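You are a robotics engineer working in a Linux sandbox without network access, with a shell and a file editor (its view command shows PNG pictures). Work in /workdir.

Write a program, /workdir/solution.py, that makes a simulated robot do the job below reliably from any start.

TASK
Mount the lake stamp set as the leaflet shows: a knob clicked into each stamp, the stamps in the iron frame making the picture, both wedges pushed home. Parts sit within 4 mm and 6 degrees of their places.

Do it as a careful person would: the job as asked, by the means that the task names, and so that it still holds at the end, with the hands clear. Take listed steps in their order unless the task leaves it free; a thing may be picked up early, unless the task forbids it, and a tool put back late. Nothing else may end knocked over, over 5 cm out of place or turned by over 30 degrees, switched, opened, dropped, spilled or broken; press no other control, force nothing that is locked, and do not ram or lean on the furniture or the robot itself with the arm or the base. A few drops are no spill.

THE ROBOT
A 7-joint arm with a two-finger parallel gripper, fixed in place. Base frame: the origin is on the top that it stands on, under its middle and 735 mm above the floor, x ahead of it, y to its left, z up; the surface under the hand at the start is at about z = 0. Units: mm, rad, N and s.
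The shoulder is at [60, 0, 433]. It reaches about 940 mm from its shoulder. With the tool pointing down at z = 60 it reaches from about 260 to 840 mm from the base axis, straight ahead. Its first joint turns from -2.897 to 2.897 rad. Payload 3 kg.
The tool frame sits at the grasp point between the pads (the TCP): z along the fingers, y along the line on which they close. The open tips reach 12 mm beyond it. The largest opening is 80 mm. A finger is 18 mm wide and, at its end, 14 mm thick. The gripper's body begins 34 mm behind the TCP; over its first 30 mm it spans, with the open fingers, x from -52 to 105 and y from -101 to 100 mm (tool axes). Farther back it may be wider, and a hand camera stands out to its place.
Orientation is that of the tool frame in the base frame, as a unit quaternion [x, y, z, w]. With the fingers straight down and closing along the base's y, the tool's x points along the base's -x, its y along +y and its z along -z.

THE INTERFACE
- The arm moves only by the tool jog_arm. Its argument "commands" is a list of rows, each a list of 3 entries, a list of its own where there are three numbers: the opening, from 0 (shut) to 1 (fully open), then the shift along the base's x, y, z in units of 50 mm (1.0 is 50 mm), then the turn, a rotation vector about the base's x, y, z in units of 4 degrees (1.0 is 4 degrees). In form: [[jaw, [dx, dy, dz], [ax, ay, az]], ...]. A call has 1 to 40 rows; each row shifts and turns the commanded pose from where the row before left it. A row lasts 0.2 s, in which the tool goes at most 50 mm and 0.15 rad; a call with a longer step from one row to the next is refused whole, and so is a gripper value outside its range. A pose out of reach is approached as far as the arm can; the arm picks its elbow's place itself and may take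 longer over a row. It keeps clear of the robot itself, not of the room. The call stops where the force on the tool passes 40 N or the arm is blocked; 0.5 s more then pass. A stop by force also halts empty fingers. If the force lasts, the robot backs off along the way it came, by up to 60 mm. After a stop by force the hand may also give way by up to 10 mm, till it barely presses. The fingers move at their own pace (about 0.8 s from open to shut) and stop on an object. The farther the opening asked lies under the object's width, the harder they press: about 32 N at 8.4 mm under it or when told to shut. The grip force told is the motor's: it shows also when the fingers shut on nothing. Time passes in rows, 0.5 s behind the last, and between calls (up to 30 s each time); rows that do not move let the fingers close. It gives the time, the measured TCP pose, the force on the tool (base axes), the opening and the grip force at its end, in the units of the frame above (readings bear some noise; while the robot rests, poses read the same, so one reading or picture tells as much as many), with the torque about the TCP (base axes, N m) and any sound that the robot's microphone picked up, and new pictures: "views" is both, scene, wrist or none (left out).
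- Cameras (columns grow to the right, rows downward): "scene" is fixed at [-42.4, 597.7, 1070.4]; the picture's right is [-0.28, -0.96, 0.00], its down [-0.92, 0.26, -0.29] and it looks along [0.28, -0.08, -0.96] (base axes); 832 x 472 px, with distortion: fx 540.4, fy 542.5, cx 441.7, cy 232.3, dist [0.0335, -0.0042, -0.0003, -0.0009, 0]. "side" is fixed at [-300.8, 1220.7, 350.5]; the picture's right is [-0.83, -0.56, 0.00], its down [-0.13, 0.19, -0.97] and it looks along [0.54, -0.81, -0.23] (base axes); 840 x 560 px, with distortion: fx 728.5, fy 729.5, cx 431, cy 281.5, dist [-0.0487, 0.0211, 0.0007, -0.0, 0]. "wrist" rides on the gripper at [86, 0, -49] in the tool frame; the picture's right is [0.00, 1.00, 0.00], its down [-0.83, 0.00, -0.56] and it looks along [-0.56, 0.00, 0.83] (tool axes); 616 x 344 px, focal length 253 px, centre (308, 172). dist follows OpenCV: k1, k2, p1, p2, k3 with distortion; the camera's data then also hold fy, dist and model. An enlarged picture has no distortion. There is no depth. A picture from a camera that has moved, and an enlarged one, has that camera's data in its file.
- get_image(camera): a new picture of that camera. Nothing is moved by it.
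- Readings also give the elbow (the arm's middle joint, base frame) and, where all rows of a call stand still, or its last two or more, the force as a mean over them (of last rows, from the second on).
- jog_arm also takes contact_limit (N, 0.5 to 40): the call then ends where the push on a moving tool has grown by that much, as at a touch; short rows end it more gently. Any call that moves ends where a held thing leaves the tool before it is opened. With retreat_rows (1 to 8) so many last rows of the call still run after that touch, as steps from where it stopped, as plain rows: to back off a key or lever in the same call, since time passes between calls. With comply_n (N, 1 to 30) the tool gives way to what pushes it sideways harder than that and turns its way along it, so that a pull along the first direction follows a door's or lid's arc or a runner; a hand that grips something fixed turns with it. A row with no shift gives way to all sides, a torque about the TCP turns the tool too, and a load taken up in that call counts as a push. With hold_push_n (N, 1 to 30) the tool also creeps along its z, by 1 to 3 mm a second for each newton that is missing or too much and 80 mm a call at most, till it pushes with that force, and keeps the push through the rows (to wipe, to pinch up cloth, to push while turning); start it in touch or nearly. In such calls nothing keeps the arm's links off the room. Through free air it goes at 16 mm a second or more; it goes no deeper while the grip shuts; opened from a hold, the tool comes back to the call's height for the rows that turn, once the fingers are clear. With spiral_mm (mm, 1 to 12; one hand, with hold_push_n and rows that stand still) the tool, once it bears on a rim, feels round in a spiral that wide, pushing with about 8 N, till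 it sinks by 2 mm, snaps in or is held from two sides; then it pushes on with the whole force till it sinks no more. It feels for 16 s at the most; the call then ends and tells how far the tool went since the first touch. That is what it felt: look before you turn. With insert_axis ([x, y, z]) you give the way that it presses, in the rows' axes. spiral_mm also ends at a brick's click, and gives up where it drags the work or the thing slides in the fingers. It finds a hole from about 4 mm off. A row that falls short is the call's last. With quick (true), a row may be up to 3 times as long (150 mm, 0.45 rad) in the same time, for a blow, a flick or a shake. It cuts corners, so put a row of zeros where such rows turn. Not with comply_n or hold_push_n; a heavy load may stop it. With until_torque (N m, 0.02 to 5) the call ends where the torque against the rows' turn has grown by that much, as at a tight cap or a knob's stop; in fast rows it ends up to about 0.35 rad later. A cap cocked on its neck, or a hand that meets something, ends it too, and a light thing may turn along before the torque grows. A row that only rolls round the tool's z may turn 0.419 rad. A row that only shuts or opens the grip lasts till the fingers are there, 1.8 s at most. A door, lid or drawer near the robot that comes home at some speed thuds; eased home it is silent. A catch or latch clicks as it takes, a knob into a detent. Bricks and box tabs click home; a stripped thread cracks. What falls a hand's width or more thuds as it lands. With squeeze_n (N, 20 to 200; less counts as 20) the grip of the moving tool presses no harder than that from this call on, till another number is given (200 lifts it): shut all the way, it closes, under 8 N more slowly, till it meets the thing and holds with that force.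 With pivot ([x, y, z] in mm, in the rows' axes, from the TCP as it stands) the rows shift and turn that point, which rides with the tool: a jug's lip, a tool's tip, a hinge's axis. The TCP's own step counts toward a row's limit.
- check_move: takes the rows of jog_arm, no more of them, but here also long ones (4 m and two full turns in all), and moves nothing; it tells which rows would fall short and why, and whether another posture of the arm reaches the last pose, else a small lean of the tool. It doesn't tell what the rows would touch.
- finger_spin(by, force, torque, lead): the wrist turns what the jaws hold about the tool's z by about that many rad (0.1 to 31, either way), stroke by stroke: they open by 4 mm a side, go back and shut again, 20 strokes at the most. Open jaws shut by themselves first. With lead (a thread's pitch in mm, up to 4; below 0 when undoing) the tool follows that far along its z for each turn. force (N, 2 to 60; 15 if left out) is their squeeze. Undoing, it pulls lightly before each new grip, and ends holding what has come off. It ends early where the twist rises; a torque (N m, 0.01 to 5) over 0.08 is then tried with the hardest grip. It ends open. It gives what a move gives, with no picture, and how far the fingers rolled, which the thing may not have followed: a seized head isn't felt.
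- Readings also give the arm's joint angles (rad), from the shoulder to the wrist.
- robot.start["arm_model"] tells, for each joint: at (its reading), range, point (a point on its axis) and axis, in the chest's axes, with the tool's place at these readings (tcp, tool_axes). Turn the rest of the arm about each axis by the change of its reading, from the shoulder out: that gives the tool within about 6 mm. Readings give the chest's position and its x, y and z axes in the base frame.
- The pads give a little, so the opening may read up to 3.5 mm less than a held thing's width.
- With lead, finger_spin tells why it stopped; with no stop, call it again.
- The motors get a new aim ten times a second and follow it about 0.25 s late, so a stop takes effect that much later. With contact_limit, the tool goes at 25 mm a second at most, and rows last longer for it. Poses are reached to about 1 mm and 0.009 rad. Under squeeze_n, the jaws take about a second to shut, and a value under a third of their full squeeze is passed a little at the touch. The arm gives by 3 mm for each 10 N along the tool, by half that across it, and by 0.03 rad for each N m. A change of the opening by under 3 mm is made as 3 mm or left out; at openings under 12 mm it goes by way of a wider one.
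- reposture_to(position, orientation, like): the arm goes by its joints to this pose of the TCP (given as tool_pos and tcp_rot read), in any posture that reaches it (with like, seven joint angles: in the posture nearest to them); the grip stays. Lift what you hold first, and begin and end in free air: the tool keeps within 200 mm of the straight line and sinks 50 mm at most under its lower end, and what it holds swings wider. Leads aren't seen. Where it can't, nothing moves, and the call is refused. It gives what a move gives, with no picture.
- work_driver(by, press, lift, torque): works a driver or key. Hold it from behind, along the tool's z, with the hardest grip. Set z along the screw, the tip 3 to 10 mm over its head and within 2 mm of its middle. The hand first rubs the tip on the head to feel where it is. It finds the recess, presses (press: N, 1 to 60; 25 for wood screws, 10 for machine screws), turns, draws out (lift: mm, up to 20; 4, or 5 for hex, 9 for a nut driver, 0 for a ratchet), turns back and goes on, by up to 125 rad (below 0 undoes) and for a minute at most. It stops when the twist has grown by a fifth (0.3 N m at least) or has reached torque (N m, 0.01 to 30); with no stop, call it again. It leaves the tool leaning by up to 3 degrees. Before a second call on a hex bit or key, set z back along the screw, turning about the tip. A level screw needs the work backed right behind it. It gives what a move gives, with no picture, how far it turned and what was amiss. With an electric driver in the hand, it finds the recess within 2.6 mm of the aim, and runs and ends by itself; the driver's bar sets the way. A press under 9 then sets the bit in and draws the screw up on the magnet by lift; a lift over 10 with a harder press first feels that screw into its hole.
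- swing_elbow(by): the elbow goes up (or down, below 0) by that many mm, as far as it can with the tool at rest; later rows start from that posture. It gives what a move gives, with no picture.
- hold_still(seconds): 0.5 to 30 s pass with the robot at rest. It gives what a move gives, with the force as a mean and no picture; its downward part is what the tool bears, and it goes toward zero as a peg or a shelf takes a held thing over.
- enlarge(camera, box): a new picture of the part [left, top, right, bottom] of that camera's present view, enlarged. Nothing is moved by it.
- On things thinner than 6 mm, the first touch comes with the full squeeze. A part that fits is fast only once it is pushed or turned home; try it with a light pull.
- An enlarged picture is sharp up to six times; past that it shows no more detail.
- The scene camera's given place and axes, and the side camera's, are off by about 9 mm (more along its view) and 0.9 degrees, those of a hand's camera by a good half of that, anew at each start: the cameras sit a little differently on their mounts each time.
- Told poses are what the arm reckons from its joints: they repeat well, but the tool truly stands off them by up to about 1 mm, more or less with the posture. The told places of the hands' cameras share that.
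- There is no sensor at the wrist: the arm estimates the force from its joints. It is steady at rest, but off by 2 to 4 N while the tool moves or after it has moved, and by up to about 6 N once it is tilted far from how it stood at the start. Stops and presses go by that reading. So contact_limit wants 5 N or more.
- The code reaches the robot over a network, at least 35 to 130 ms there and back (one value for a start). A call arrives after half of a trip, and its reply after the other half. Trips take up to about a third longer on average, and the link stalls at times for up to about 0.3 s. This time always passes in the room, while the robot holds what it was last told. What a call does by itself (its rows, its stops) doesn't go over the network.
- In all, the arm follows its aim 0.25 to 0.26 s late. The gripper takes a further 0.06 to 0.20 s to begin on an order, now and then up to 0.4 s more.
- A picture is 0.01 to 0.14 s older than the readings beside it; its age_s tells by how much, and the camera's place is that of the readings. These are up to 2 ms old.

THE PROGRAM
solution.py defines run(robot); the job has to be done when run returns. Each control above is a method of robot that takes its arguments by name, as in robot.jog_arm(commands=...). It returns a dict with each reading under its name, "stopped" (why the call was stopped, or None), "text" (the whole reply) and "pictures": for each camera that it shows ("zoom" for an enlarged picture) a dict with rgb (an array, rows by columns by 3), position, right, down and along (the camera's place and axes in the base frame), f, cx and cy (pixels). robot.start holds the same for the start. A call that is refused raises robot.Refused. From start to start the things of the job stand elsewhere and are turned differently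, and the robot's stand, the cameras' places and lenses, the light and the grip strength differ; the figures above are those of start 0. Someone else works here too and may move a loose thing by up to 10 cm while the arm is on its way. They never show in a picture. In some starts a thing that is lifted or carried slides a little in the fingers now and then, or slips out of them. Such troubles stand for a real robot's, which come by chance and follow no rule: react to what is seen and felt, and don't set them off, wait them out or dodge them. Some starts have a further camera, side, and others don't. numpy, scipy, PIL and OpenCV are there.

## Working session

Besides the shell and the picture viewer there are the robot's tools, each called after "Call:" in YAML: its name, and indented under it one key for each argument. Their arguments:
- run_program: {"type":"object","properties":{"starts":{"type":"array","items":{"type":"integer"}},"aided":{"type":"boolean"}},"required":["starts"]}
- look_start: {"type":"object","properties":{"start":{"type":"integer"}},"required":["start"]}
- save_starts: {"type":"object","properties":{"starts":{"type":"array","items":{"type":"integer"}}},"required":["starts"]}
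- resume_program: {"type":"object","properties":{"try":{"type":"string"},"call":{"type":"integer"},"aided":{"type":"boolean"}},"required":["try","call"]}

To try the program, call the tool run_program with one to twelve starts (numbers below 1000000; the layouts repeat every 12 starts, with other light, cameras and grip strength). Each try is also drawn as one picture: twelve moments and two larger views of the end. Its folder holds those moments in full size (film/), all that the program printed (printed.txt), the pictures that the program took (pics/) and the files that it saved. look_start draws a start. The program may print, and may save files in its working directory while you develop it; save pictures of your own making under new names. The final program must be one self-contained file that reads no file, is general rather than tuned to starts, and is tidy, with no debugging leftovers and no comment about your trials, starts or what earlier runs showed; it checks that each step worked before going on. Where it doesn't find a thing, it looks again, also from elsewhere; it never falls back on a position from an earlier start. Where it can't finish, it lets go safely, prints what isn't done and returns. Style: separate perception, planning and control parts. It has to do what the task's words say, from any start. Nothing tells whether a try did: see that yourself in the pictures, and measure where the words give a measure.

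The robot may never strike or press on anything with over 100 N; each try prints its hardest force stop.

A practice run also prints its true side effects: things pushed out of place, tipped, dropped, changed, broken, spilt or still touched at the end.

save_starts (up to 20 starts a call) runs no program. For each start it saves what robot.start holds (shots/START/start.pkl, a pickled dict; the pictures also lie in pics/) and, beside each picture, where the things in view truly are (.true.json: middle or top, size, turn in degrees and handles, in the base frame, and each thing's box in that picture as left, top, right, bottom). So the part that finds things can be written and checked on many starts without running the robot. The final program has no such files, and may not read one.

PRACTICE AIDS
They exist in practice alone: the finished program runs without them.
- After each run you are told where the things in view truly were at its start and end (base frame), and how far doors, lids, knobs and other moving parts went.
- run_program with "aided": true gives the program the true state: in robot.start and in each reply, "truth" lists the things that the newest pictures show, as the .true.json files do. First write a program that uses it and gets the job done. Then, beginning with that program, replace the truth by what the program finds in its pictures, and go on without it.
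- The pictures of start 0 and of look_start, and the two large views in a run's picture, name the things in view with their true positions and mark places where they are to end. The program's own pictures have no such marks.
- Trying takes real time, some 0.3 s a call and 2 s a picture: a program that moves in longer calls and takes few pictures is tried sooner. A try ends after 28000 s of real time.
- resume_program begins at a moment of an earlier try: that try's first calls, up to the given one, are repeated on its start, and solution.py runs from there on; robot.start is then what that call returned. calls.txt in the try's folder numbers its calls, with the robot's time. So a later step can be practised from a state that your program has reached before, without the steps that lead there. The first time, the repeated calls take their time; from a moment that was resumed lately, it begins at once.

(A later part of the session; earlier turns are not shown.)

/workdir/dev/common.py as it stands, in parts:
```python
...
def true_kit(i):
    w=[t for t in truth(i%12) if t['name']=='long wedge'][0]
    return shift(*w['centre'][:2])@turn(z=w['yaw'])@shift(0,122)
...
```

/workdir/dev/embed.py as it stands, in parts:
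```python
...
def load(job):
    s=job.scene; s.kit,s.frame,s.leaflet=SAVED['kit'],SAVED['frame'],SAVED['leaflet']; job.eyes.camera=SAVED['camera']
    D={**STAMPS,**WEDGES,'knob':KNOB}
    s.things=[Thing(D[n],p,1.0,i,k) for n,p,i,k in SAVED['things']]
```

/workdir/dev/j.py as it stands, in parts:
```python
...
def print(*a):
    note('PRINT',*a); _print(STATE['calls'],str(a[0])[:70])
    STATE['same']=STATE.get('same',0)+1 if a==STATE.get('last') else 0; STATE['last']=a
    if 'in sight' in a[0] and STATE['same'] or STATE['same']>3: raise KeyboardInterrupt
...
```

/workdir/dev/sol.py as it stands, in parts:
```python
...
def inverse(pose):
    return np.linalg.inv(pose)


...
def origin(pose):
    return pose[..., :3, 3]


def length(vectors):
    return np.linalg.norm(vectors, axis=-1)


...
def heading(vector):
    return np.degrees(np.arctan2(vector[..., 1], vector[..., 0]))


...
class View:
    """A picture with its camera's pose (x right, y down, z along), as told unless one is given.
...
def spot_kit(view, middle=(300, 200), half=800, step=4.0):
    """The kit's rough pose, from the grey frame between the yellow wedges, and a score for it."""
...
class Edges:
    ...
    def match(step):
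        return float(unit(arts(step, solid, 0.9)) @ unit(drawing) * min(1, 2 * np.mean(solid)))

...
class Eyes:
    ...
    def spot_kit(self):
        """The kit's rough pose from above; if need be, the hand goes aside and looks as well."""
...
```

View /workdir/runs/039_start105/film.png

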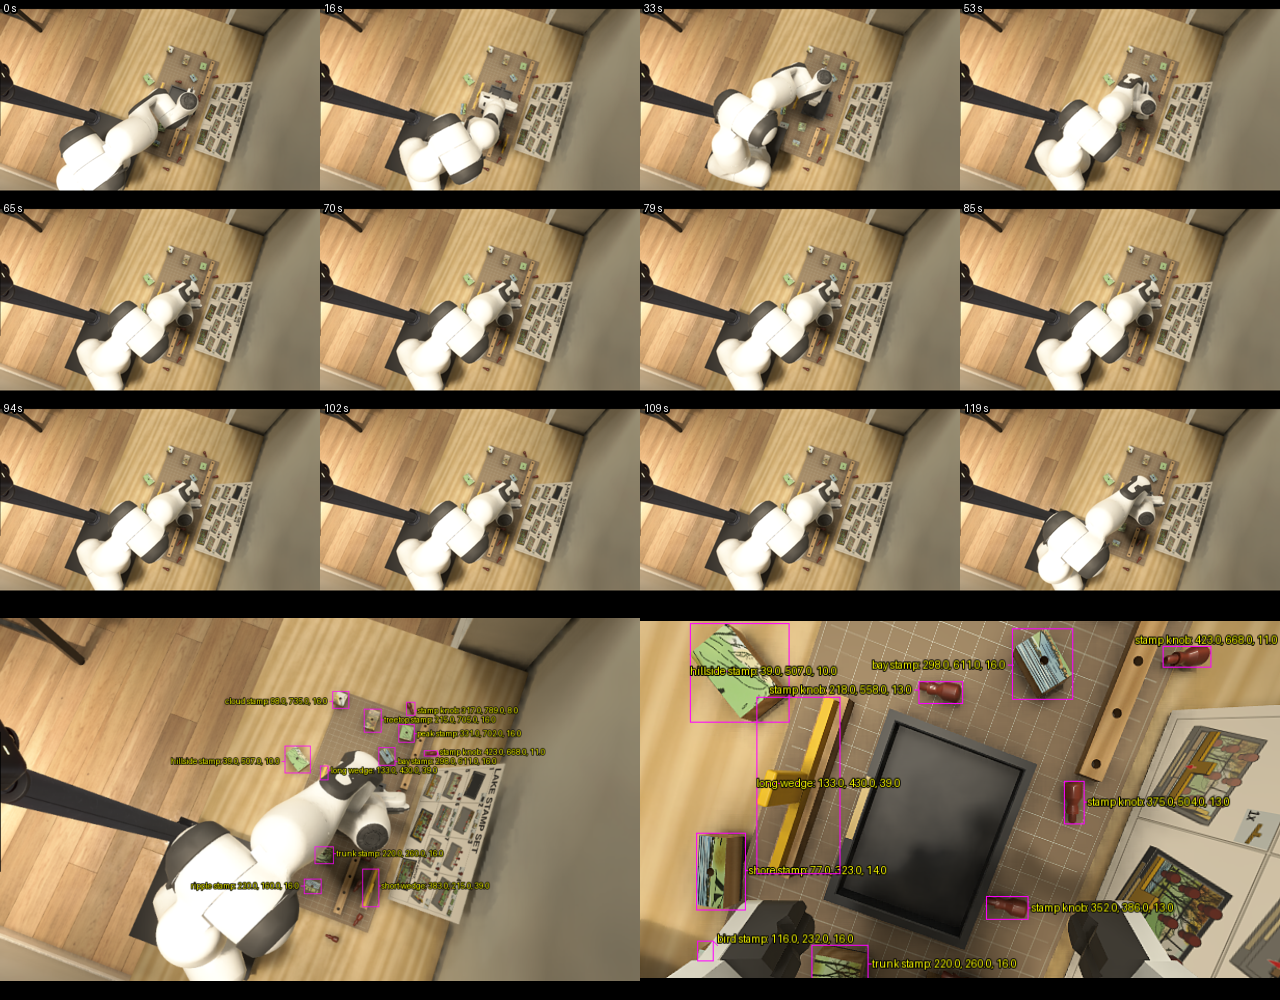

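```bash
cd /workdir; ls runs/039_start105 runs/039_start105/pics | head -60; cut -c1-200 runs/039_start105/calls.txt | head -75
```

```text
runs/039_start105:
calls.txt
film
film.png
pics
printed.txt
solution.py

runs/039_start105/pics:
000_scene.json
000_scene.png
000_side.json
000_side.png
000_wrist.json
000_wrist.png
001_scene.json
001_scene.png
007_zoom.json
007_zoom.png
008_wrist.json
008_wrist.png
012_zoom.json
012_zoom.png
013_wrist.json
013_wrist.png
018_zoom.json
018_zoom.png
019_wrist.json
019_wrist.png
024_zoom.json
024_zoom.png
025_wrist.json
025_wrist.png
029_zoom.json
029_zoom.png
030_wrist.json
030_wrist.png
035_zoom.json
035_zoom.png
036_wrist.json
036_wrist.png
037_scene.json
037_scene.png
039_scene.json
039_scene.png
041_scene.json
041_scene.png
043_scene.json
043_scene.png
045_scene.json
045_scene.png
047_scene.json
047_scene.png
049_scene.json
049_scene.png
051_scene.json
051_scene.png
053_scene.json
053_scene.png
055_scene.json
1 0.1 s get_image
2 2.7 s jog_arm
3 2.8 s check_move
4 11.4 s jog_arm
5 16.1 s jog_arm
6 16.2 s enlarge
7 16.3 s get_image
8 16.4 s check_move
9 19.2 s jog_arm
10 19.2 s enlarge
11 19.3 s get_image
12 19.4 s check_move
13 28.0 s jog_arm
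14 32.8 s jog_arm
15 32.9 s enlarge
16 32.9 s get_image
17 33.0 s check_move
18 38.2 s jog_arm
19 38.3 s enlarge
20 38.4 s get_image
21 38.4 s check_move
22 44.0 s jog_arm
23 44.1 s enlarge
24 44.2 s get_image
25 44.3 s check_move
26 52.9 s jog_arm
27 57.6 s jog_arm
28 57.7 s enlarge
29 57.8 s get_image
30 59.3 s get_image
31 61.9 s jog_arm
32 62.0 s get_image
33 64.6 s jog_arm
34 64.7 s get_image
35 67.3 s jog_arm
36 67.4 s get_image
37 70.2 s jog_arm
38 70.2 s get_image
39 73.2 s jog_arm
40 73.3 s get_image
41 76.1 s jog_arm
42 76.2 s get_image
43 79.0 s jog_arm
44 79.1 s get_image
45 82.0 s jog_arm
46 82.1 s get_image
47 84.9 s jog_arm
48 85.0 s get_image
49 87.7 s jog_arm
50 87.8 s get_image
51 90.5 s jog_arm
52 90.6 s get_image
53 93.5 s jog_arm
54 93.7 s get_image
55 96.5 s jog_arm
56 96.6 s get_image
57 99.4 s jog_arm
58 99.4 s get_image
59 102.3 s jog_arm
60 102.3 s get_image
61 105.3 s jog_arm
62 105.4 s get_image
63 108.5 s jog_arm
64 108.5 s get_image
65 111.5 s jog_arm
66 111.6 s get_image
67 114.5 s jog_arm
68 114.5 s get_image
69 117.4 s jog_arm
70 118.8 s jog_arm
```

```bash
cd /workdir; cat dev/common.py; cat runs/039_start105/pics/007_zoom.json; echo; cat runs/039_start105/pics/001_scene.json; sed -n 1,99p src/40_arm.py
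```

```text
import sys,pickle,glob,json,time
from sol import *
np.set_printoptions(precision=2,suppress=True,linewidth=170)
def start(i): return pickle.load(open(f'/workdir/shots/{i}/start.pkl','rb'))
def truth(i):
    seen={}
    for f in glob.glob(f'/workdir/shots/{i}/pics/*.true.json'):
        for t in json.load(open(f))['things']: seen[(t['name'],tuple(t['centre']))]=t
    return list(seen.values())
def true_kit(i):
    w=[t for t in truth(i%12) if t['name']=='long wedge'][0]
    return shift(*w['centre'][:2])@turn(z=w['yaw'])@shift(0,122)
def draw(im,view,solids,col=(255,0,255),k=1):
    for s in solids:
        h=cv2.convexHull(view.project(s).astype('f4')); cv2.polylines(im,[np.round(((h+.5)*k-.5)*16).astype('i4')],True,col,1,cv2.LINE_AA,4)
def tile(ims,n,name='/workdir/dev/a.png',w=None):
    if w: ims=[cv2.resize(i,(w,int(w*ims[0].shape[0]/ims[0].shape[1])),interpolation=cv2.INTER_AREA) for i in ims]
    ims=list(ims)
    while len(ims)%n: ims.append(ims[0]*0)
    cv2.imwrite(name,np.vstack([np.hstack(ims[k:k+n]) for k in range(0,len(ims),n)])[...,::-1].clip(0,255).astype('u1'))
RUNS={0:'010_start0',6:'010_start6',**{i:f'011_start{i}' for i in (13,14,15,16,17,19,20,21,22,23)}}
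def log(i): return pickle.load(open(f'/workdir/runs/{RUNS[i]}/log.pkl','rb'))
DES={**STAMPS,**WEDGES,'knob':KNOB}
def scene_of(i):
    kit,th=pickle.load(open('/workdir/dev/scenes.pkl','rb'))[i]; sc=Scene(); sc.kit=kit; sc.things=[Thing(DES[n],p,m) for n,p,m in th]; return sc
def wire(im,v,b,col=(255,0,255),k=1):
    c=corners(b)
    for i in range(8):
        for j in range(i):
            if bin(i^j).count('1')==1:
                p=np.linspace(c[i],c[j],60); ok=((p-origin(v.pose))@v.pose[:3,2])>20; u=v.project(p)[ok]
                if len(u)>1: cv2.polylines(im,[np.round(((u+.5)*k-.5)*16).clip(-1e6,1e6).astype('i4')],False,col,1,cv2.LINE_AA,4)
def scene_file(path):
    d=pickle.load(open(path,'rb')); sc=Scene(); sc.kit=d["kit"]; sc.frame=d.get("frame",d["kit"]); sc.leaflet=d['leaflet']; sc.things=[Thing(DES[n],p,1,i,k[-1]) for n,p,i,*k in d['things']]; return sc
def scene_of(i): return scene_file(f'/workdir/runs/012_start{i}/scene.pkl')
def fits(run): return pickle.load(open(f'/workdir/runs/{run}/fits.pkl','rb'))
def views(e): return [View(dict(v,rgb=cv2.imdecode(v['jpg'],1)),v['pose'],v['screens'].astype(float)) for v in e['views']]
def others(e): return [Thing(DES[n],p) for n,p in e['others']]
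def overlay(e,pose=None,guess=False):
    out=[]
    for v in views(e):
        im=v.rgb.astype('u1').copy()
        if guess: draw(im,v,Thing(DES[e['name']],e['guess']).hulls,(255,255,255))
        draw(im,v,Thing(DES[e['name']],e['pose'] if pose is None else pose).hulls,(0,255,255)); cv2.putText(im,'%s %s %.2f'%(e['who'],e['name'],e['match']),(5,22),0,.8,(255,255,0),2); out.append(im)
    return out
{"position": [263.6, 476.0, 286.5], "right": [1.0, 0.0021, -0.0009], "down": [0.0021, -1.0, 0.0004], "along": [-0.0009, -0.0004, -1.0], "f": 390.1, "cx": 309.5, "cy": 174.3, "age_s": 0.024}
{"position": [273.2, 203.5, 1427.3], "right": [0.9406, 0.3395, 0.0], "down": [0.3343, -0.9263, -0.174], "along": [-0.0591, 0.1637, -0.9847], "f": 604.0, "cx": 441.7, "cy": 232.3, "fy": 606.4, "dist": [0.0335, -0.0042, -0.0003, -0.0009, 0], "model": "radial", "age_s": 0.087}

# ======================================================================================
# Planning: the robot's shape and reach
# ======================================================================================

FULL_OPENING, FINGER_TIP = 80.0, 12.0
CAMERA = shift(86, 0, -49) @ turn(y=-34.3) @ turn(z=90)
HAND = np.array([box((-22, -103, -60), (22, 103, -34)),
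                 box((-33, -108, -110), (33, 108, -60)),
                 box((-50, -50, -250), (50, 50, -110)),
                 box((-54, -20, -86), (-20, 20, -43)),
                 box((30, -22, -104), (95, 22, -76)),
                 CAMERA @ box((-22, -11, -36), (22, 17, -6))])
FINGER = np.array([box((-9, 0, -6), (9, 14.4, FINGER_TIP)),
                   box((-10.5, 0, -20), (10.5, 21, -6)),
                   box((-11, 0, -34), (11, 27, -20))])
WRIST = box((-60, -60, -60), (60, 60, 60))
STAND_PLAN = box((-200, -131, -500), (149, 219, 500))  # of its plate, which overhangs a round foot
ROBOT_STAND = np.array([box((-200, -131, 58), (149, 219, 101)),
                        *[turn(z=yaw) @ slab(0, 0, 232, 96, 58) for yaw in range(0, 180, 45)],
                        box((-40, -85, 101), (138, 85, 520)),
                        box((-215, 130, 0), (-105, 240, 1200))])


def finger_boxes(opening):
    """Both fingers, in the tool's axes."""
    finger = shift(y=opening / 2) @ FINGER
    return np.concatenate([finger, turn(z=180) @ finger])


class Chain:
    """The arm's kinematics. Joints and poses come in stacks."""

    REST = np.array([0, 0.3, 0, 2.0, 0, 0.84, 0])
    PULL = np.array([0, 0, 0.3, 0, 0.1, 0, 0])
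    STRETCHED = 0.6

    def __init__(self, start):
        model = start["arm_model"]
        chest, tool = shift(*start["chest position"]), shift(*model["tcp"])
        chest[:3, :3] = np.transpose(start["chest axes"])
        tool[:3, :3] = Rotation.from_matrix(np.transpose(model["tool_axes"])).as_matrix()
        self.tool, self.at = chest @ tool, np.array(model["at"])
        self.points = place(chest, model["point"])
        self.axes = unit(np.array(model["axis"]) @ chest[:3, :3].T)
        self.low, self.high = (np.array(model["range"]) + (0.08, -0.08)).T
        self.low[3] = self.STRETCHED

    def forward(self, joints):
        """The tool's poses, and each joint's point and axis."""
        link, points, axes = np.tile(np.eye(4), (len(joints), 1, 1)), [], []
        for point, axis, angle in zip(self.points, self.axes, (joints - self.at).T):
            points.append(place(link, point))
            axes.append(link[:, :3, :3] @ axis)
            step = np.tile(np.eye(4), (len(joints), 1, 1))
            step[:, :3, :3] = Rotation.from_rotvec(angle[:, None] * axis).as_matrix()
            step[:, :3, 3] = point - step[:, :3, :3] @ point
            link = link @ step
        return link @ self.tool, np.stack(points, 1), np.stack(axes, 1)

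    def first_guess(self, poses):
        joints = np.tile(self.REST, (len(poses), 1))
        joints[:, 0] = np.radians(heading(place(poses, (0, 0, -200)) - self.points[0]))
        spin = joints[:, 0] - np.radians(heading(poses[:, :3, 1]) - 90)
        middle = (self.low[6] + self.high[6]) / 2
        joints[:, 6] = middle + np.radians(wrapped(np.degrees(spin - middle)))
        return joints

    def solve(self, poses, joints=None):
        """Joints that reach these poses with the elbow high, and their strain (inf: too far)."""
        joints = self.first_guess(poses) if joints is None else joints
        for step in range(30):
            joints = np.clip(joints, self.low, self.high)
            tools, points, axes = self.forward(joints)
            miss = np.hstack([(origin(poses) - origin(tools)) / 300,
                              np.radians(turn_between(tools, poses))])
            if step == 29:
                break
            rates = np.concatenate([np.cross(axes, origin(tools)[:, None] - points) / 300, axes], 2)
            pull = -joints * self.PULL * (step < 18)
            downhill = (rates @ miss[..., None])[..., 0]
            held = (joints <= self.low) & (downhill < 0) | (joints >= self.high) & (downhill > 0)
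            rates[held] = 0
            across = np.swapaxes(rates, 1, 2)
            wanted = miss[..., None] - across @ pull[..., None]
            change = pull + (rates @ np.linalg.solve(across @ rates + 2e-3 * np.eye(6), wanted))[..., 0]
            joints = joints + change / np.maximum(1, np.abs(change).max(1, keepdims=True) / 0.5)
        return joints, np.where(length(miss) < 0.004, self.strain(joints), np.inf)

    def strain(self, joints):
        """How awkward a posture is: near a joint's limit, or with the arm twisted."""
        room = np.minimum(joints - self.low, self.high - joints)
        return (np.maximum(0, 1 - room / 0.35) ** 2).sum(1) + joints[:, 2] ** 2 + 0.3 * joints[:, 4] ** 2

    def wrist_boxes(self, joints):
        boxes = np.tile(WRIST, (len(joints), 1, 1, 1))
        boxes[:, 0, :3, 3] = self.forward(joints)[1][:, 5]
        return boxes
```

```bash
cd /workdir; python3 - <<'E'
import cv2,numpy as np,glob
fs=sorted(glob.glob('runs/039_start105/pics/*zoom.png'))
ims=[cv2.resize(cv2.imread(f),(616,344)) for f in fs]
print([cv2.imread(f).shape for f in fs])
cv2.imwrite('dev/a.png',np.vstack([np.hstack(ims[i:i+2]) for i in (0,2,4)]))
E
```

```text
[(344, 616, 3), (344, 616, 3), (344, 616, 3), (344, 616, 3), (344, 616, 3), (344, 616, 3)]
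```

View /workdir/dev/a.png

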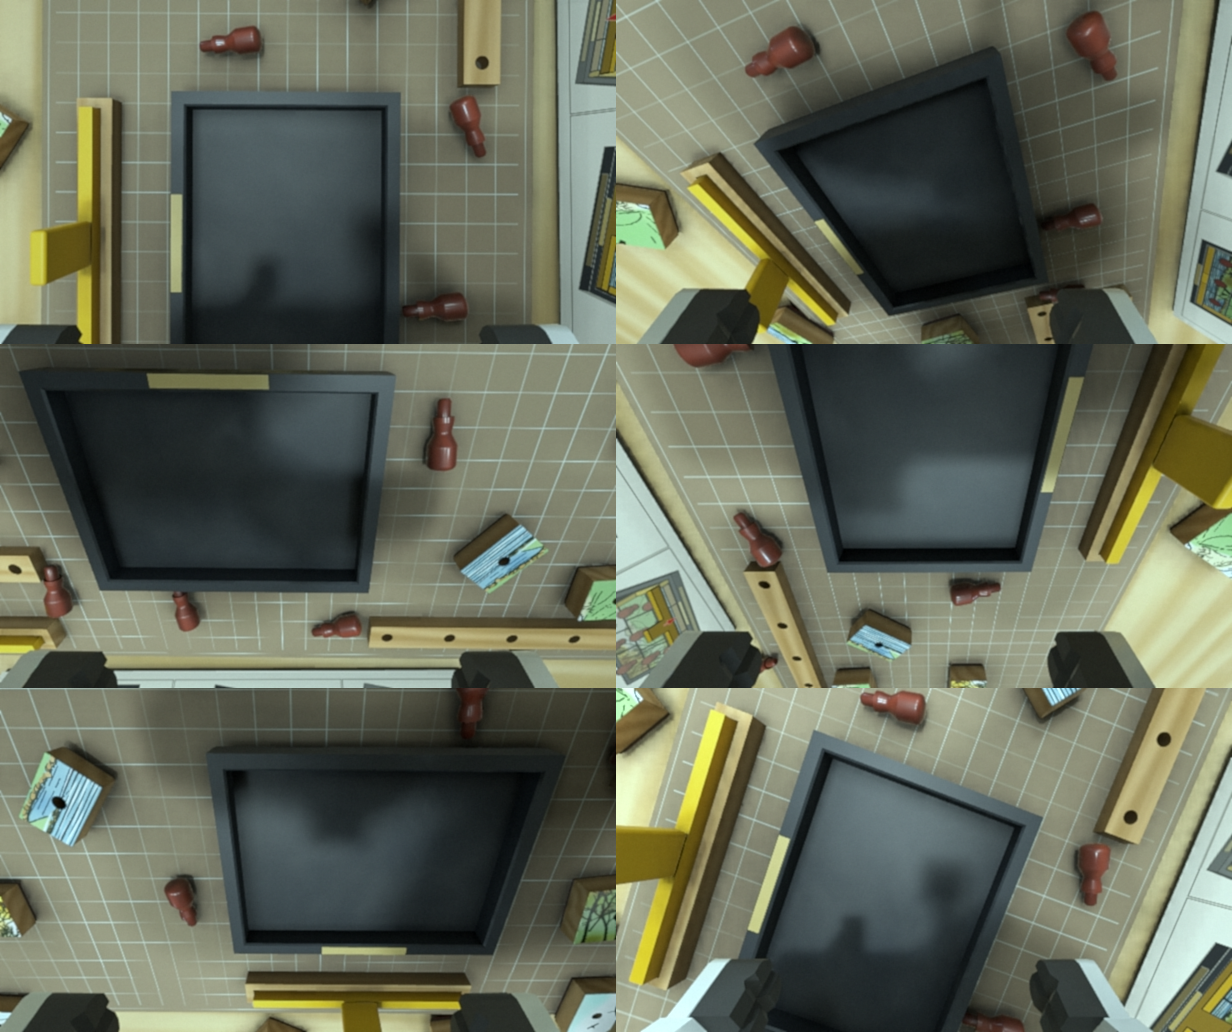

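```bash
cd /workdir/dev; cat > k1.py <<'E'
from common import *
import os,re
def pic(path):
    d=json.load(open(path+'.json')); d['rgb']=cv2.imread(path+'.png')[...,::-1]; return d
runs={}
for r in sorted(glob.glob('/workdir/runs/*')):
    m=re.match(r'.*/(\d+)_start(\d+)',r)
    if int(m[1])>=12 and os.path.exists(r+'/pics/000_scene.png') and os.path.exists(r+'/pics/001_scene.png'): runs[int(m[2])]=r
def err(kit,i):
    d=inverse(true_kit(i))@kit; return '%4.0f mm %4.0f deg'%(length(origin(d)[:2]),heading(d[:3,0]))
if __name__=='__main__':
  for i,r in sorted(runs.items()):
    out=[]
    w=sorted(glob.glob(r+'/pics/0*_wrist.png'))[1][:-4]
    for p in (r+'/pics/001_scene',r+'/pics/000_wrist',w):
        k,s=spot_kit(View(pic(p))); out.append('%s s%.2f'%(err(k,i),s))
    print(i,i%12,' | '.join(out),flush=True)
E
time python3 k1.py > k1.txt; cat k1.txt
```

```text
0 0   17 mm   -0 deg s1.47 |    9 mm   -0 deg s0.53 |    7 mm   -0 deg s1.40
1 1   18 mm   -0 deg s1.44 |    9 mm   -0 deg s1.30 |    6 mm   -0 deg s1.34
2 2   15 mm   -0 deg s1.38 |   20 mm   -0 deg s1.39 |    4 mm    3 deg s1.50
5 5    6 mm    3 deg s1.44 |   13 mm   -0 deg s1.23 |    5 mm    3 deg s1.57
6 6   13 mm    3 deg s1.48 |   10 mm    3 deg s1.26 |    5 mm    3 deg s1.42
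9 9   11 mm   -0 deg s1.07 |    2 mm   -0 deg s1.33 |    4 mm    3 deg s1.58
10 10   22 mm   -0 deg s1.19 |    6 mm   -0 deg s1.22 |    3 mm    3 deg s1.55
13 1    7 mm   -0 deg s1.11 |  270 mm   15 deg s0.47 |   10 mm    3 deg s1.26
14 2    6 mm   -0 deg s1.52 |  531 mm -108 deg s0.54 |    4 mm   -0 deg s1.09
15 3   10 mm   -0 deg s0.89 |    6 mm   -0 deg s1.42 |    5 mm    3 deg s1.40
16 4    9 mm   -0 deg s1.27 |  796 mm  180 deg s0.37 |    4 mm   -0 deg s1.29
17 5   27 mm   -0 deg s1.49 |   13 mm   -0 deg s1.23 |    9 mm    3 deg s1.42
19 7   21 mm   -0 deg s1.40 |    4 mm   -0 deg s1.25 |    2 mm    3 deg s1.41
20 8   14 mm   -0 deg s1.05 |    7 mm   -0 deg s1.35 |    8 mm    3 deg s1.49
21 9    4 mm   -0 deg s0.79 |    2 mm   -0 deg s1.32 |    4 mm   -0 deg s1.43
22 10   24 mm   -0 deg s0.98 |    6 mm   -0 deg s1.20 |    5 mm   -0 deg s1.08
23 11   22 mm   -0 deg s1.21 |   15 mm    3 deg s1.36 |    1 mm    3 deg s1.29
36 0   15 mm   -0 deg s1.30 |    9 mm   -0 deg s1.22 |    4 mm   -0 deg s1.45
37 1   11 mm   -0 deg s1.44 |  864 mm   90 deg s0.52 |    4 mm   -0 deg s1.37
38 2   18 mm   -0 deg s1.29 |    7 mm   -0 deg s1.70 |    2 mm    3 deg s1.48
39 3   13 mm   -0 deg s0.99 |    4 mm   -0 deg s1.10 |    8 mm    3 deg s0.77
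40 4    7 mm   -0 deg s1.47 |   12 mm   -0 deg s1.55 |    5 mm   -0 deg s1.49
41 5   13 mm   -0 deg s1.39 |   12 mm   -0 deg s1.35 |    5 mm    3 deg s1.42
42 6   12 mm   -0 deg s1.43 |    3 mm    3 deg s1.45 |    3 mm    3 deg s1.35
43 7   30 mm   -0 deg s1.19 |   13 mm   -0 deg s1.46 |    7 mm    3 deg s1.30
44 8   17 mm    3 deg s1.44 |    1 mm   -0 deg s1.08 |    1 mm    3 deg s1.29
45 9   20 mm    3 deg s1.45 |   17 mm   -0 deg s1.60 |    9 mm   -0 deg s1.33
46 10    3 mm   -0 deg s1.21 |    7 mm   -0 deg s1.42 |    7 mm   -0 deg s1.47
47 11   25 mm    3 deg s1.44 |    5 mm   -0 deg s1.18 |    7 mm    3 deg s1.57
48 0    7 mm   -0 deg s1.30 |   10 mm   -0 deg s0.69 |    8 mm   -0 deg s1.50
49 1   28 mm   -0 deg s0.72 |    4 mm   -0 deg s0.96 |    2 mm    3 deg s0.93
50 2   21 mm   -0 deg s1.53 |    4 mm   -0 deg s0.88 |    5 mm   -0 deg s1.53
51 3   15 mm    3 deg s1.37 |    2 mm   -0 deg s1.67 |    5 mm    3 deg s1.60
52 4    4 mm   -0 deg s1.39 |  592 mm  117 deg s0.39 |    1 mm    3 deg s1.40
53 5    1 mm   -0 deg s1.36 |   14 mm   -0 deg s1.10 |   11 mm    3 deg s1.42
54 6    6 mm    3 deg s1.32 |    3 mm    3 deg s1.42 |    5 mm    3 deg s1.48
55 7   23 mm   -0 deg s1.34 |   11 mm   -0 deg s1.61 |    2 mm    3 deg s1.30
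56 8   12 mm    3 deg s1.50 |    1 mm   -0 deg s1.29 |    3 mm    3 deg s1.51
57 9    5 mm   -0 deg s1.01 |    2 mm   -0 deg s1.65 |    2 mm   -0 deg s1.49
58 10   37 mm   -0 deg s1.06 |   12 mm    3 deg s1.30 |    7 mm    3 deg s1.48
59 11   23 mm   -0 deg s1.18 |    3 mm   -0 deg s1.30 |    5 mm    3 deg s1.19
60 0   19 mm   -0 deg s1.39 |    7 mm   -0 deg s1.62 |    4 mm    3 deg s1.42
61 1    8 mm   -0 deg s0.71 |    7 mm   -0 deg s1.31 |    7 mm   -0 deg s1.51
62 2   18 mm   -0 deg s1.43 |    9 mm   -0 deg s1.25 |    5 mm   -0 deg s1.35
63 3   32 mm   -0 deg s1.46 |  310 mm    3 deg s0.48 |    2 mm   -0 deg s1.53
64 4   14 mm   -0 deg s1.13 |    5 mm   -0 deg s1.52 |    5 mm   -0 deg s1.50
65 5   21 mm    3 deg s1.45 |    7 mm   -0 deg s1.35 |    5 mm   -0 deg s1.49
66 6   12 mm   -0 deg s1.17 |    5 mm   -0 deg s0.99 |    5 mm   -0 deg s1.40
67 7    2 mm   -0 deg s1.56 |    4 mm   -0 deg s1.13 |    5 mm    3 deg s1.36
68 8   26 mm   -0 deg s1.17 |   12 mm   -0 deg s1.25 |   12 mm    3 deg s1.40
69 9    7 mm   -0 deg s1.29 |    2 mm   -3 deg s0.89 |    7 mm    3 deg s0.84
70 10   21 mm   -0 deg s1.56 |   10 mm   -0 deg s1.33 |    1 mm   -0 deg s1.40
71 11   24 mm   -0 deg s1.03 |    1 mm   -0 deg s1.19 |    5 mm    3 deg s1.18
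72 0   12 mm    3 deg s1.09 |   11 mm   -0 deg s1.64 |   11 mm    3 deg s1.58
73 1    6 mm   -0 deg s1.29 |    4 mm   -0 deg s1.14 |    7 mm   -0 deg s1.10
74 2   23 mm   -0 deg s1.38 |  839 mm  180 deg s0.49 |    2 mm    3 deg s1.48
75 3   15 mm   -0 deg s0.93 |   11 mm   -0 deg s1.31 |    7 mm    3 deg s1.31
76 4   25 mm   -0 deg s1.39 |    1 mm   -0 deg s1.72 |    1 mm   -0 deg s1.30
77 5   24 mm   -0 deg s1.56 |   11 mm   -0 deg s1.05 |    5 mm   -0 deg s1.12
78 6   14 mm   -0 deg s1.45 |   16 mm   -3 deg s1.14 |    3 mm   -0 deg s1.50
79 7   14 mm    3 deg s1.42 |    6 mm   -3 deg s1.34 |    7 mm   -0 deg s1.22
80 8   29 mm   -0 deg s1.13 |    3 mm   -0 deg s1.22 |    7 mm   -0 deg s1.36
81 9   32 mm   -0 deg s1.26 |    6 mm   -0 deg s1.27 |    6 mm   -0 deg s1.28
82 10   23 mm   -0 deg s1.18 |    5 mm   -0 deg s1.41 |    3 mm   -0 deg s1.30
83 11   20 mm   -0 deg s1.43 |    5 mm   -0 deg s1.50 |    1 mm   -0 deg s1.36
84 0   27 mm   -0 deg s1.38 |   21 mm   -0 deg s1.36 |   18 mm   -0 deg s1.61
85 1    2 mm   -0 deg s1.37 |   15 mm   -0 deg s1.69 |    4 mm    3 deg s1.50
86 2   27 mm   -0 deg s0.75 |   13 mm   -0 deg s1.30 |   13 mm    3 deg s1.38
87 3   14 mm   -0 deg s1.42 |  662 mm  174 deg s0.55 |    6 mm   -0 deg s1.36
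88 4   18 mm   -0 deg s1.46 |    4 mm   -0 deg s1.76 |    5 mm   -0 deg s1.55
89 5   17 mm   -0 deg s1.38 |    1 mm   -0 deg s1.24 |    3 mm    3 deg s1.44
90 6   14 mm   -0 deg s1.17 |    9 mm   -0 deg s1.22 |    7 mm   -0 deg s1.23
91 7   32 mm   -0 deg s1.22 |    4 mm   -0 deg s1.71 |    4 mm   -0 deg s1.50
92 8   18 mm   -0 deg s1.25 |    5 mm   -0 deg s1.35 |    5 mm    3 deg s1.44
93 9   14 mm   -0 deg s1.45 |  905 mm   90 deg s0.43 |    2 mm   -0 deg s1.41
94 10   13 mm    3 deg s1.39 |   13 mm   -0 deg s1.46 |    5 mm   -0 deg s1.48
95 11   17 mm   -0 deg s1.49 |   12 mm   -0 deg s1.58 |    6 mm    3 deg s1.51
96 0    9 mm   -0 deg s1.61 |   11 mm   -0 deg s0.78 |    2 mm    3 deg s1.53
97 1    2 mm   -0 deg s1.43 |  710 mm  -81 deg s0.42 |    4 mm   -0 deg s1.45
98 2   29 mm   -0 deg s1.52 |  577 mm   -0 deg s0.41 |    5 mm    3 deg s1.57
99 3   18 mm   -0 deg s1.03 |    2 mm   -0 deg s1.27 |    4 mm   -0 deg s1.23
100 4    5 mm   -0 deg s1.51 |    9 mm   -0 deg s0.70 |    1 mm    3 deg s1.37
101 5   17 mm    3 deg s1.34 |    5 mm   -0 deg s1.76 |    3 mm    3 deg s1.47
102 6   16 mm   -0 deg s1.48 |    6 mm   -0 deg s1.31 |    6 mm   -0 deg s1.13
103 7   16 mm   -0 deg s1.35 |   16 mm   -0 deg s1.67 |   12 mm   -0 deg s1.57
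104 8   21 mm   -0 deg s1.47 |    7 mm   -0 deg s1.42 |    3 mm    3 deg s1.39
105 9   47 mm  -90 deg s0.49 |   21 mm   -6 deg s0.72 |  151 mm  -81 deg s0.54
106 10  695 mm -135 deg s0.63 |    7 mm   -0 deg s0.96 |  739 mm -159 deg s0.66
real	7m36.474s
user	7m33.940s
sys	0m1.899s
```

```bash
cd /workdir; python3 - <<'E'
import cv2,numpy as np,glob
fs=['runs/039_start105/pics/001_scene.png','runs/039_start106/pics/001_scene.png','runs/039_start105/pics/000_wrist.png','runs/039_start106/pics/000_wrist.png']
ims=[cv2.resize(cv2.imread(f),(832,472)) for f in fs]
cv2.imwrite('dev/a.png',np.vstack([np.hstack(ims[i:i+2]) for i in (0,2)]))
E
cat src/30_scene.py; head -50 runs/039_start106/calls.txt | tr '\n' ';'
```

```text
# ======================================================================================
# Perception: what is known of the table
# ======================================================================================

class Scene:
    """The kit, the frame and the parts where they were last seen, but for the one in the hand."""

    def __init__(self):
        self.kit, self.frame, self.leaflet, self.things = None, None, None, []
        self.mirages = []  # sightings that a closer look has not borne out

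    def fixtures(self):
        if self.kit is None:
            return ROBOT_STAND
        leaflet = self.kit @ LEAFLET_REST @ np.diag([2, 1, 1, 1]) if self.leaflet is None else self.leaflet
        return np.concatenate([ROBOT_STAND, self.frame @ FRAME_WALLS, self.kit @ FIXTURES, [leaflet @ LEAFLET]])

    def obstacles(self, without=None):
        others = [thing.boxes for thing in self.things if thing is not without]
        return np.concatenate([self.fixtures(), *others])

    def all_of(self, design):
        return [thing for thing in self.things if thing.design is design]

    def knobs(self):
        """All knobs, also those in stamps."""
        return self.all_of(KNOB) + [thing.knob for thing in self.things if thing.knobbed]

    def empty_stamps(self):
        return [thing for thing in self.things if thing.design.kind == "stamp" and not thing.knobbed]

    def seats(self, point):
        """Knobs as they would stand near a point: in the racks, and in the stamps that have none."""
        knobs = [Thing(KNOB, self.kit @ shift(*hole) @ SEATED) for hole in RACK_HOLES]
        knobs += [stamp.knob for stamp in self.empty_stamps()]
        return [knob for knob in knobs if length(knob.middle - point) < 60]

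    def stamp_under(self, thing):
        """The stamp in whose hole a part stands, if it is such a knob."""
        stamps = self.empty_stamps() if thing.design is KNOB and tilt_of(thing.pose) < 25 else []
        return next((stamp for stamp in stamps if length(stamp.knob.middle - thing.middle) < 8), None)

    def neighbours(self, thing):
        """The other parts round a part; the knobs in stamps count as parts of their own."""
        others = [other for other in self.things if other is not thing]
        others += [stamp.knob for stamp in others if stamp.knobbed]
        return [other for other in others if length(other.middle - thing.middle) < 130]

    def missing(self):
        """The designs of which fewer parts are known than the kit has."""
        single = [design for design in (*STAMPS.values(), *WEDGES.values()) if not self.all_of(design)]
        return single + [KNOB] * (len(self.knobs()) < len(STAMPS))

    def credit(self, thing):
        """A part's match, less for each mm that it would reach into the ground or the leaflet."""
        solids = np.concatenate([self.kit @ GROUND, [self.leaflet @ LEAFLET]])
        inside = 1 - np.abs(place(inverse(solids), np.concatenate(thing.hulls)))
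        depth = (inside * np.linalg.norm(solids[:, :3, :3], axis=1)[:, None]).min(-1).max()
        return thing.match - 0.04 * max(0, depth - 3)

    def is_credible(self, thing, lenience=0.0):
        return self.credit(thing) > GOOD_MATCH[thing.design.kind] - lenience

    def is_near_kit(self, point):
        return (np.abs(place(inverse(self.kit), point)[:2]) < (460, 350)).all()

    def forget(self, thing):
        if thing in self.things:
            self.things.remove(thing)

    def in_frame(self):
        """The parts that lie in or on the frame."""
        room = np.array([self.frame @ FRAME_ROOM @ np.diag([0.97, 0.97, 1, 1])])
        return [thing for thing in self.things if clearance(thing.boxes[None], room)[0] < -1]

    def follow(self, frame):
        """Takes over a new pose of the frame; the parts in it have moved with it."""
        for thing in self.in_frame():
            thing.pose = frame @ inverse(self.frame) @ thing.pose
        self.frame = frame

    def note(self, thing):
        """Keeps a part that has been sighted, if it can be real and is not known better."""
        rivals = [old for old in self.all_of(thing.design)
                  if thing.design is not KNOB or length(old.middle - thing.middle) < 11]
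        doubts = [old for old in self.mirages if length(old.middle - thing.middle) < 20]
        real = self.is_near_kit(thing.middle) and self.credit(thing) > thing.match - 0.15 and len(doubts) < 2
        if real and not any(old.inspected or old.knobbed or old.match > thing.match for old in rivals):
            self.things = [old for old in self.things if old not in rivals] + [thing]

    def note_parts(self, view, middle, half):
        """Keeps the parts that a view shows lying as usual round a point on the mat."""
        sure = [thing.design for thing in self.things if thing.inspected]
        stamps = [design for design in STAMPS.values() if design not in sure]
        for thing in (*find_stamps(view, middle + (0, 0, STAMP_HEIGHT - 2), half, stamps),
                      *find_knobs(view, self.kit, middle + (0, 0, KNOB_LYING_HEIGHT), half, self.knobs())):
            self.note(thing)

    def note_toppled(self, view, middle, half, design):
        """Keeps what may be a missing part in an unusual attitude: by its face, or by its colour."""
        point = middle + (0, 0, STAMP_HEIGHT)
        if design.kind == "stamp":
            for stamp in find_stamps(view, point, half, [design], toppled=True):
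                self.note(stamp)
        patches = Patches(view, design, point, self.knobs() + self.things)
        least = {"knob": 90, "stamp": 250, "wedge": 500}[design.kind]
        spots = patches.points[(patches.areas > least) & (patches.areas < 25 * least)]
        for spot in spots[np.argsort(length(spots - point))]:
            if length(spot - point) < half and design in self.missing():
                thing = Thing(design, turn(x=180 if design.kind == "stamp" else 90))
                self.note(replace(thing, pose=moved(thing.pose, spot - thing.middle)))

    def offset(self, thing):
        """A part's shift and turn from its place, in the frame's axes."""
        pose, home = inverse(self.frame) @ thing.pose, thing.design.home
        return origin(pose) - origin(home), turn_between(home, pose)

    def is_mounted(self, thing):
        """Whether a part is in its place. Stamps have some slack, which the wedges take out."""
        if thing.design is KNOB:
            return False
        offset, twist = self.offset(thing)
        if thing.design.kind == "wedge":
            twist[2] = wrapped(2 * twist[2]) / 2
        return length(offset[:2]) < 5.5 and abs(offset[2]) < 2 and length(twist) < 5.5

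    def strays(self):
        return [thing for thing in self.in_frame() if not self.is_mounted(thing)]

    def outline(self, thing):
        """The least and the greatest x, y and z of a part, in the frame's axes."""
        points = place(inverse(self.frame), np.concatenate(thing.hulls))
        return points.min(0), points.max(0)
1 0.1 s get_image;2 2.9 s jog_arm;3 3.0 s check_move;4 11.6 s jog_arm;5 13.6 s jog_arm;6 13.7 s enlarge;7 13.8 s get_image;8 13.9 s get_image;9 16.5 s jog_arm;10 16.6 s check_move;11 25.2 s jog_arm;12 26.8 s jog_arm;13 26.9 s enlarge;14 27.0 s get_image;15 27.1 s check_move;16 29.7 s jog_arm;17 29.8 s enlarge;18 29.9 s get_image;19 30.1 s check_move;20 33.7 s jog_arm;21 33.8 s enlarge;22 33.9 s get_image;23 34.0 s check_move;24 38.2 s jog_arm;25 38.4 s enlarge;26 38.5 s get_image;27 38.6 s check_move;28 42.6 s jog_arm;29 42.7 s enlarge;30 42.8 s get_image;31 42.9 s check_move;32 51.5 s jog_arm;33 55.5 s jog_arm;34 55.6 s enlarge;35 55.7 s get_image;36 58.3 s jog_arm;37 58.5 s check_move;38 61.7 s jog_arm;39 61.8 s get_image;40 62.8 s jog_arm;41 63.0 s check_move;42 65.7 s jog_arm;43 65.8 s get_image;44 66.8 s jog_arm;45 67.0 s check_move;46 69.6 s jog_arm;47 69.7 s get_image;48 70.0 s check_move;49 72.2 s jog_arm;50 72.3 s enlarge;
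```

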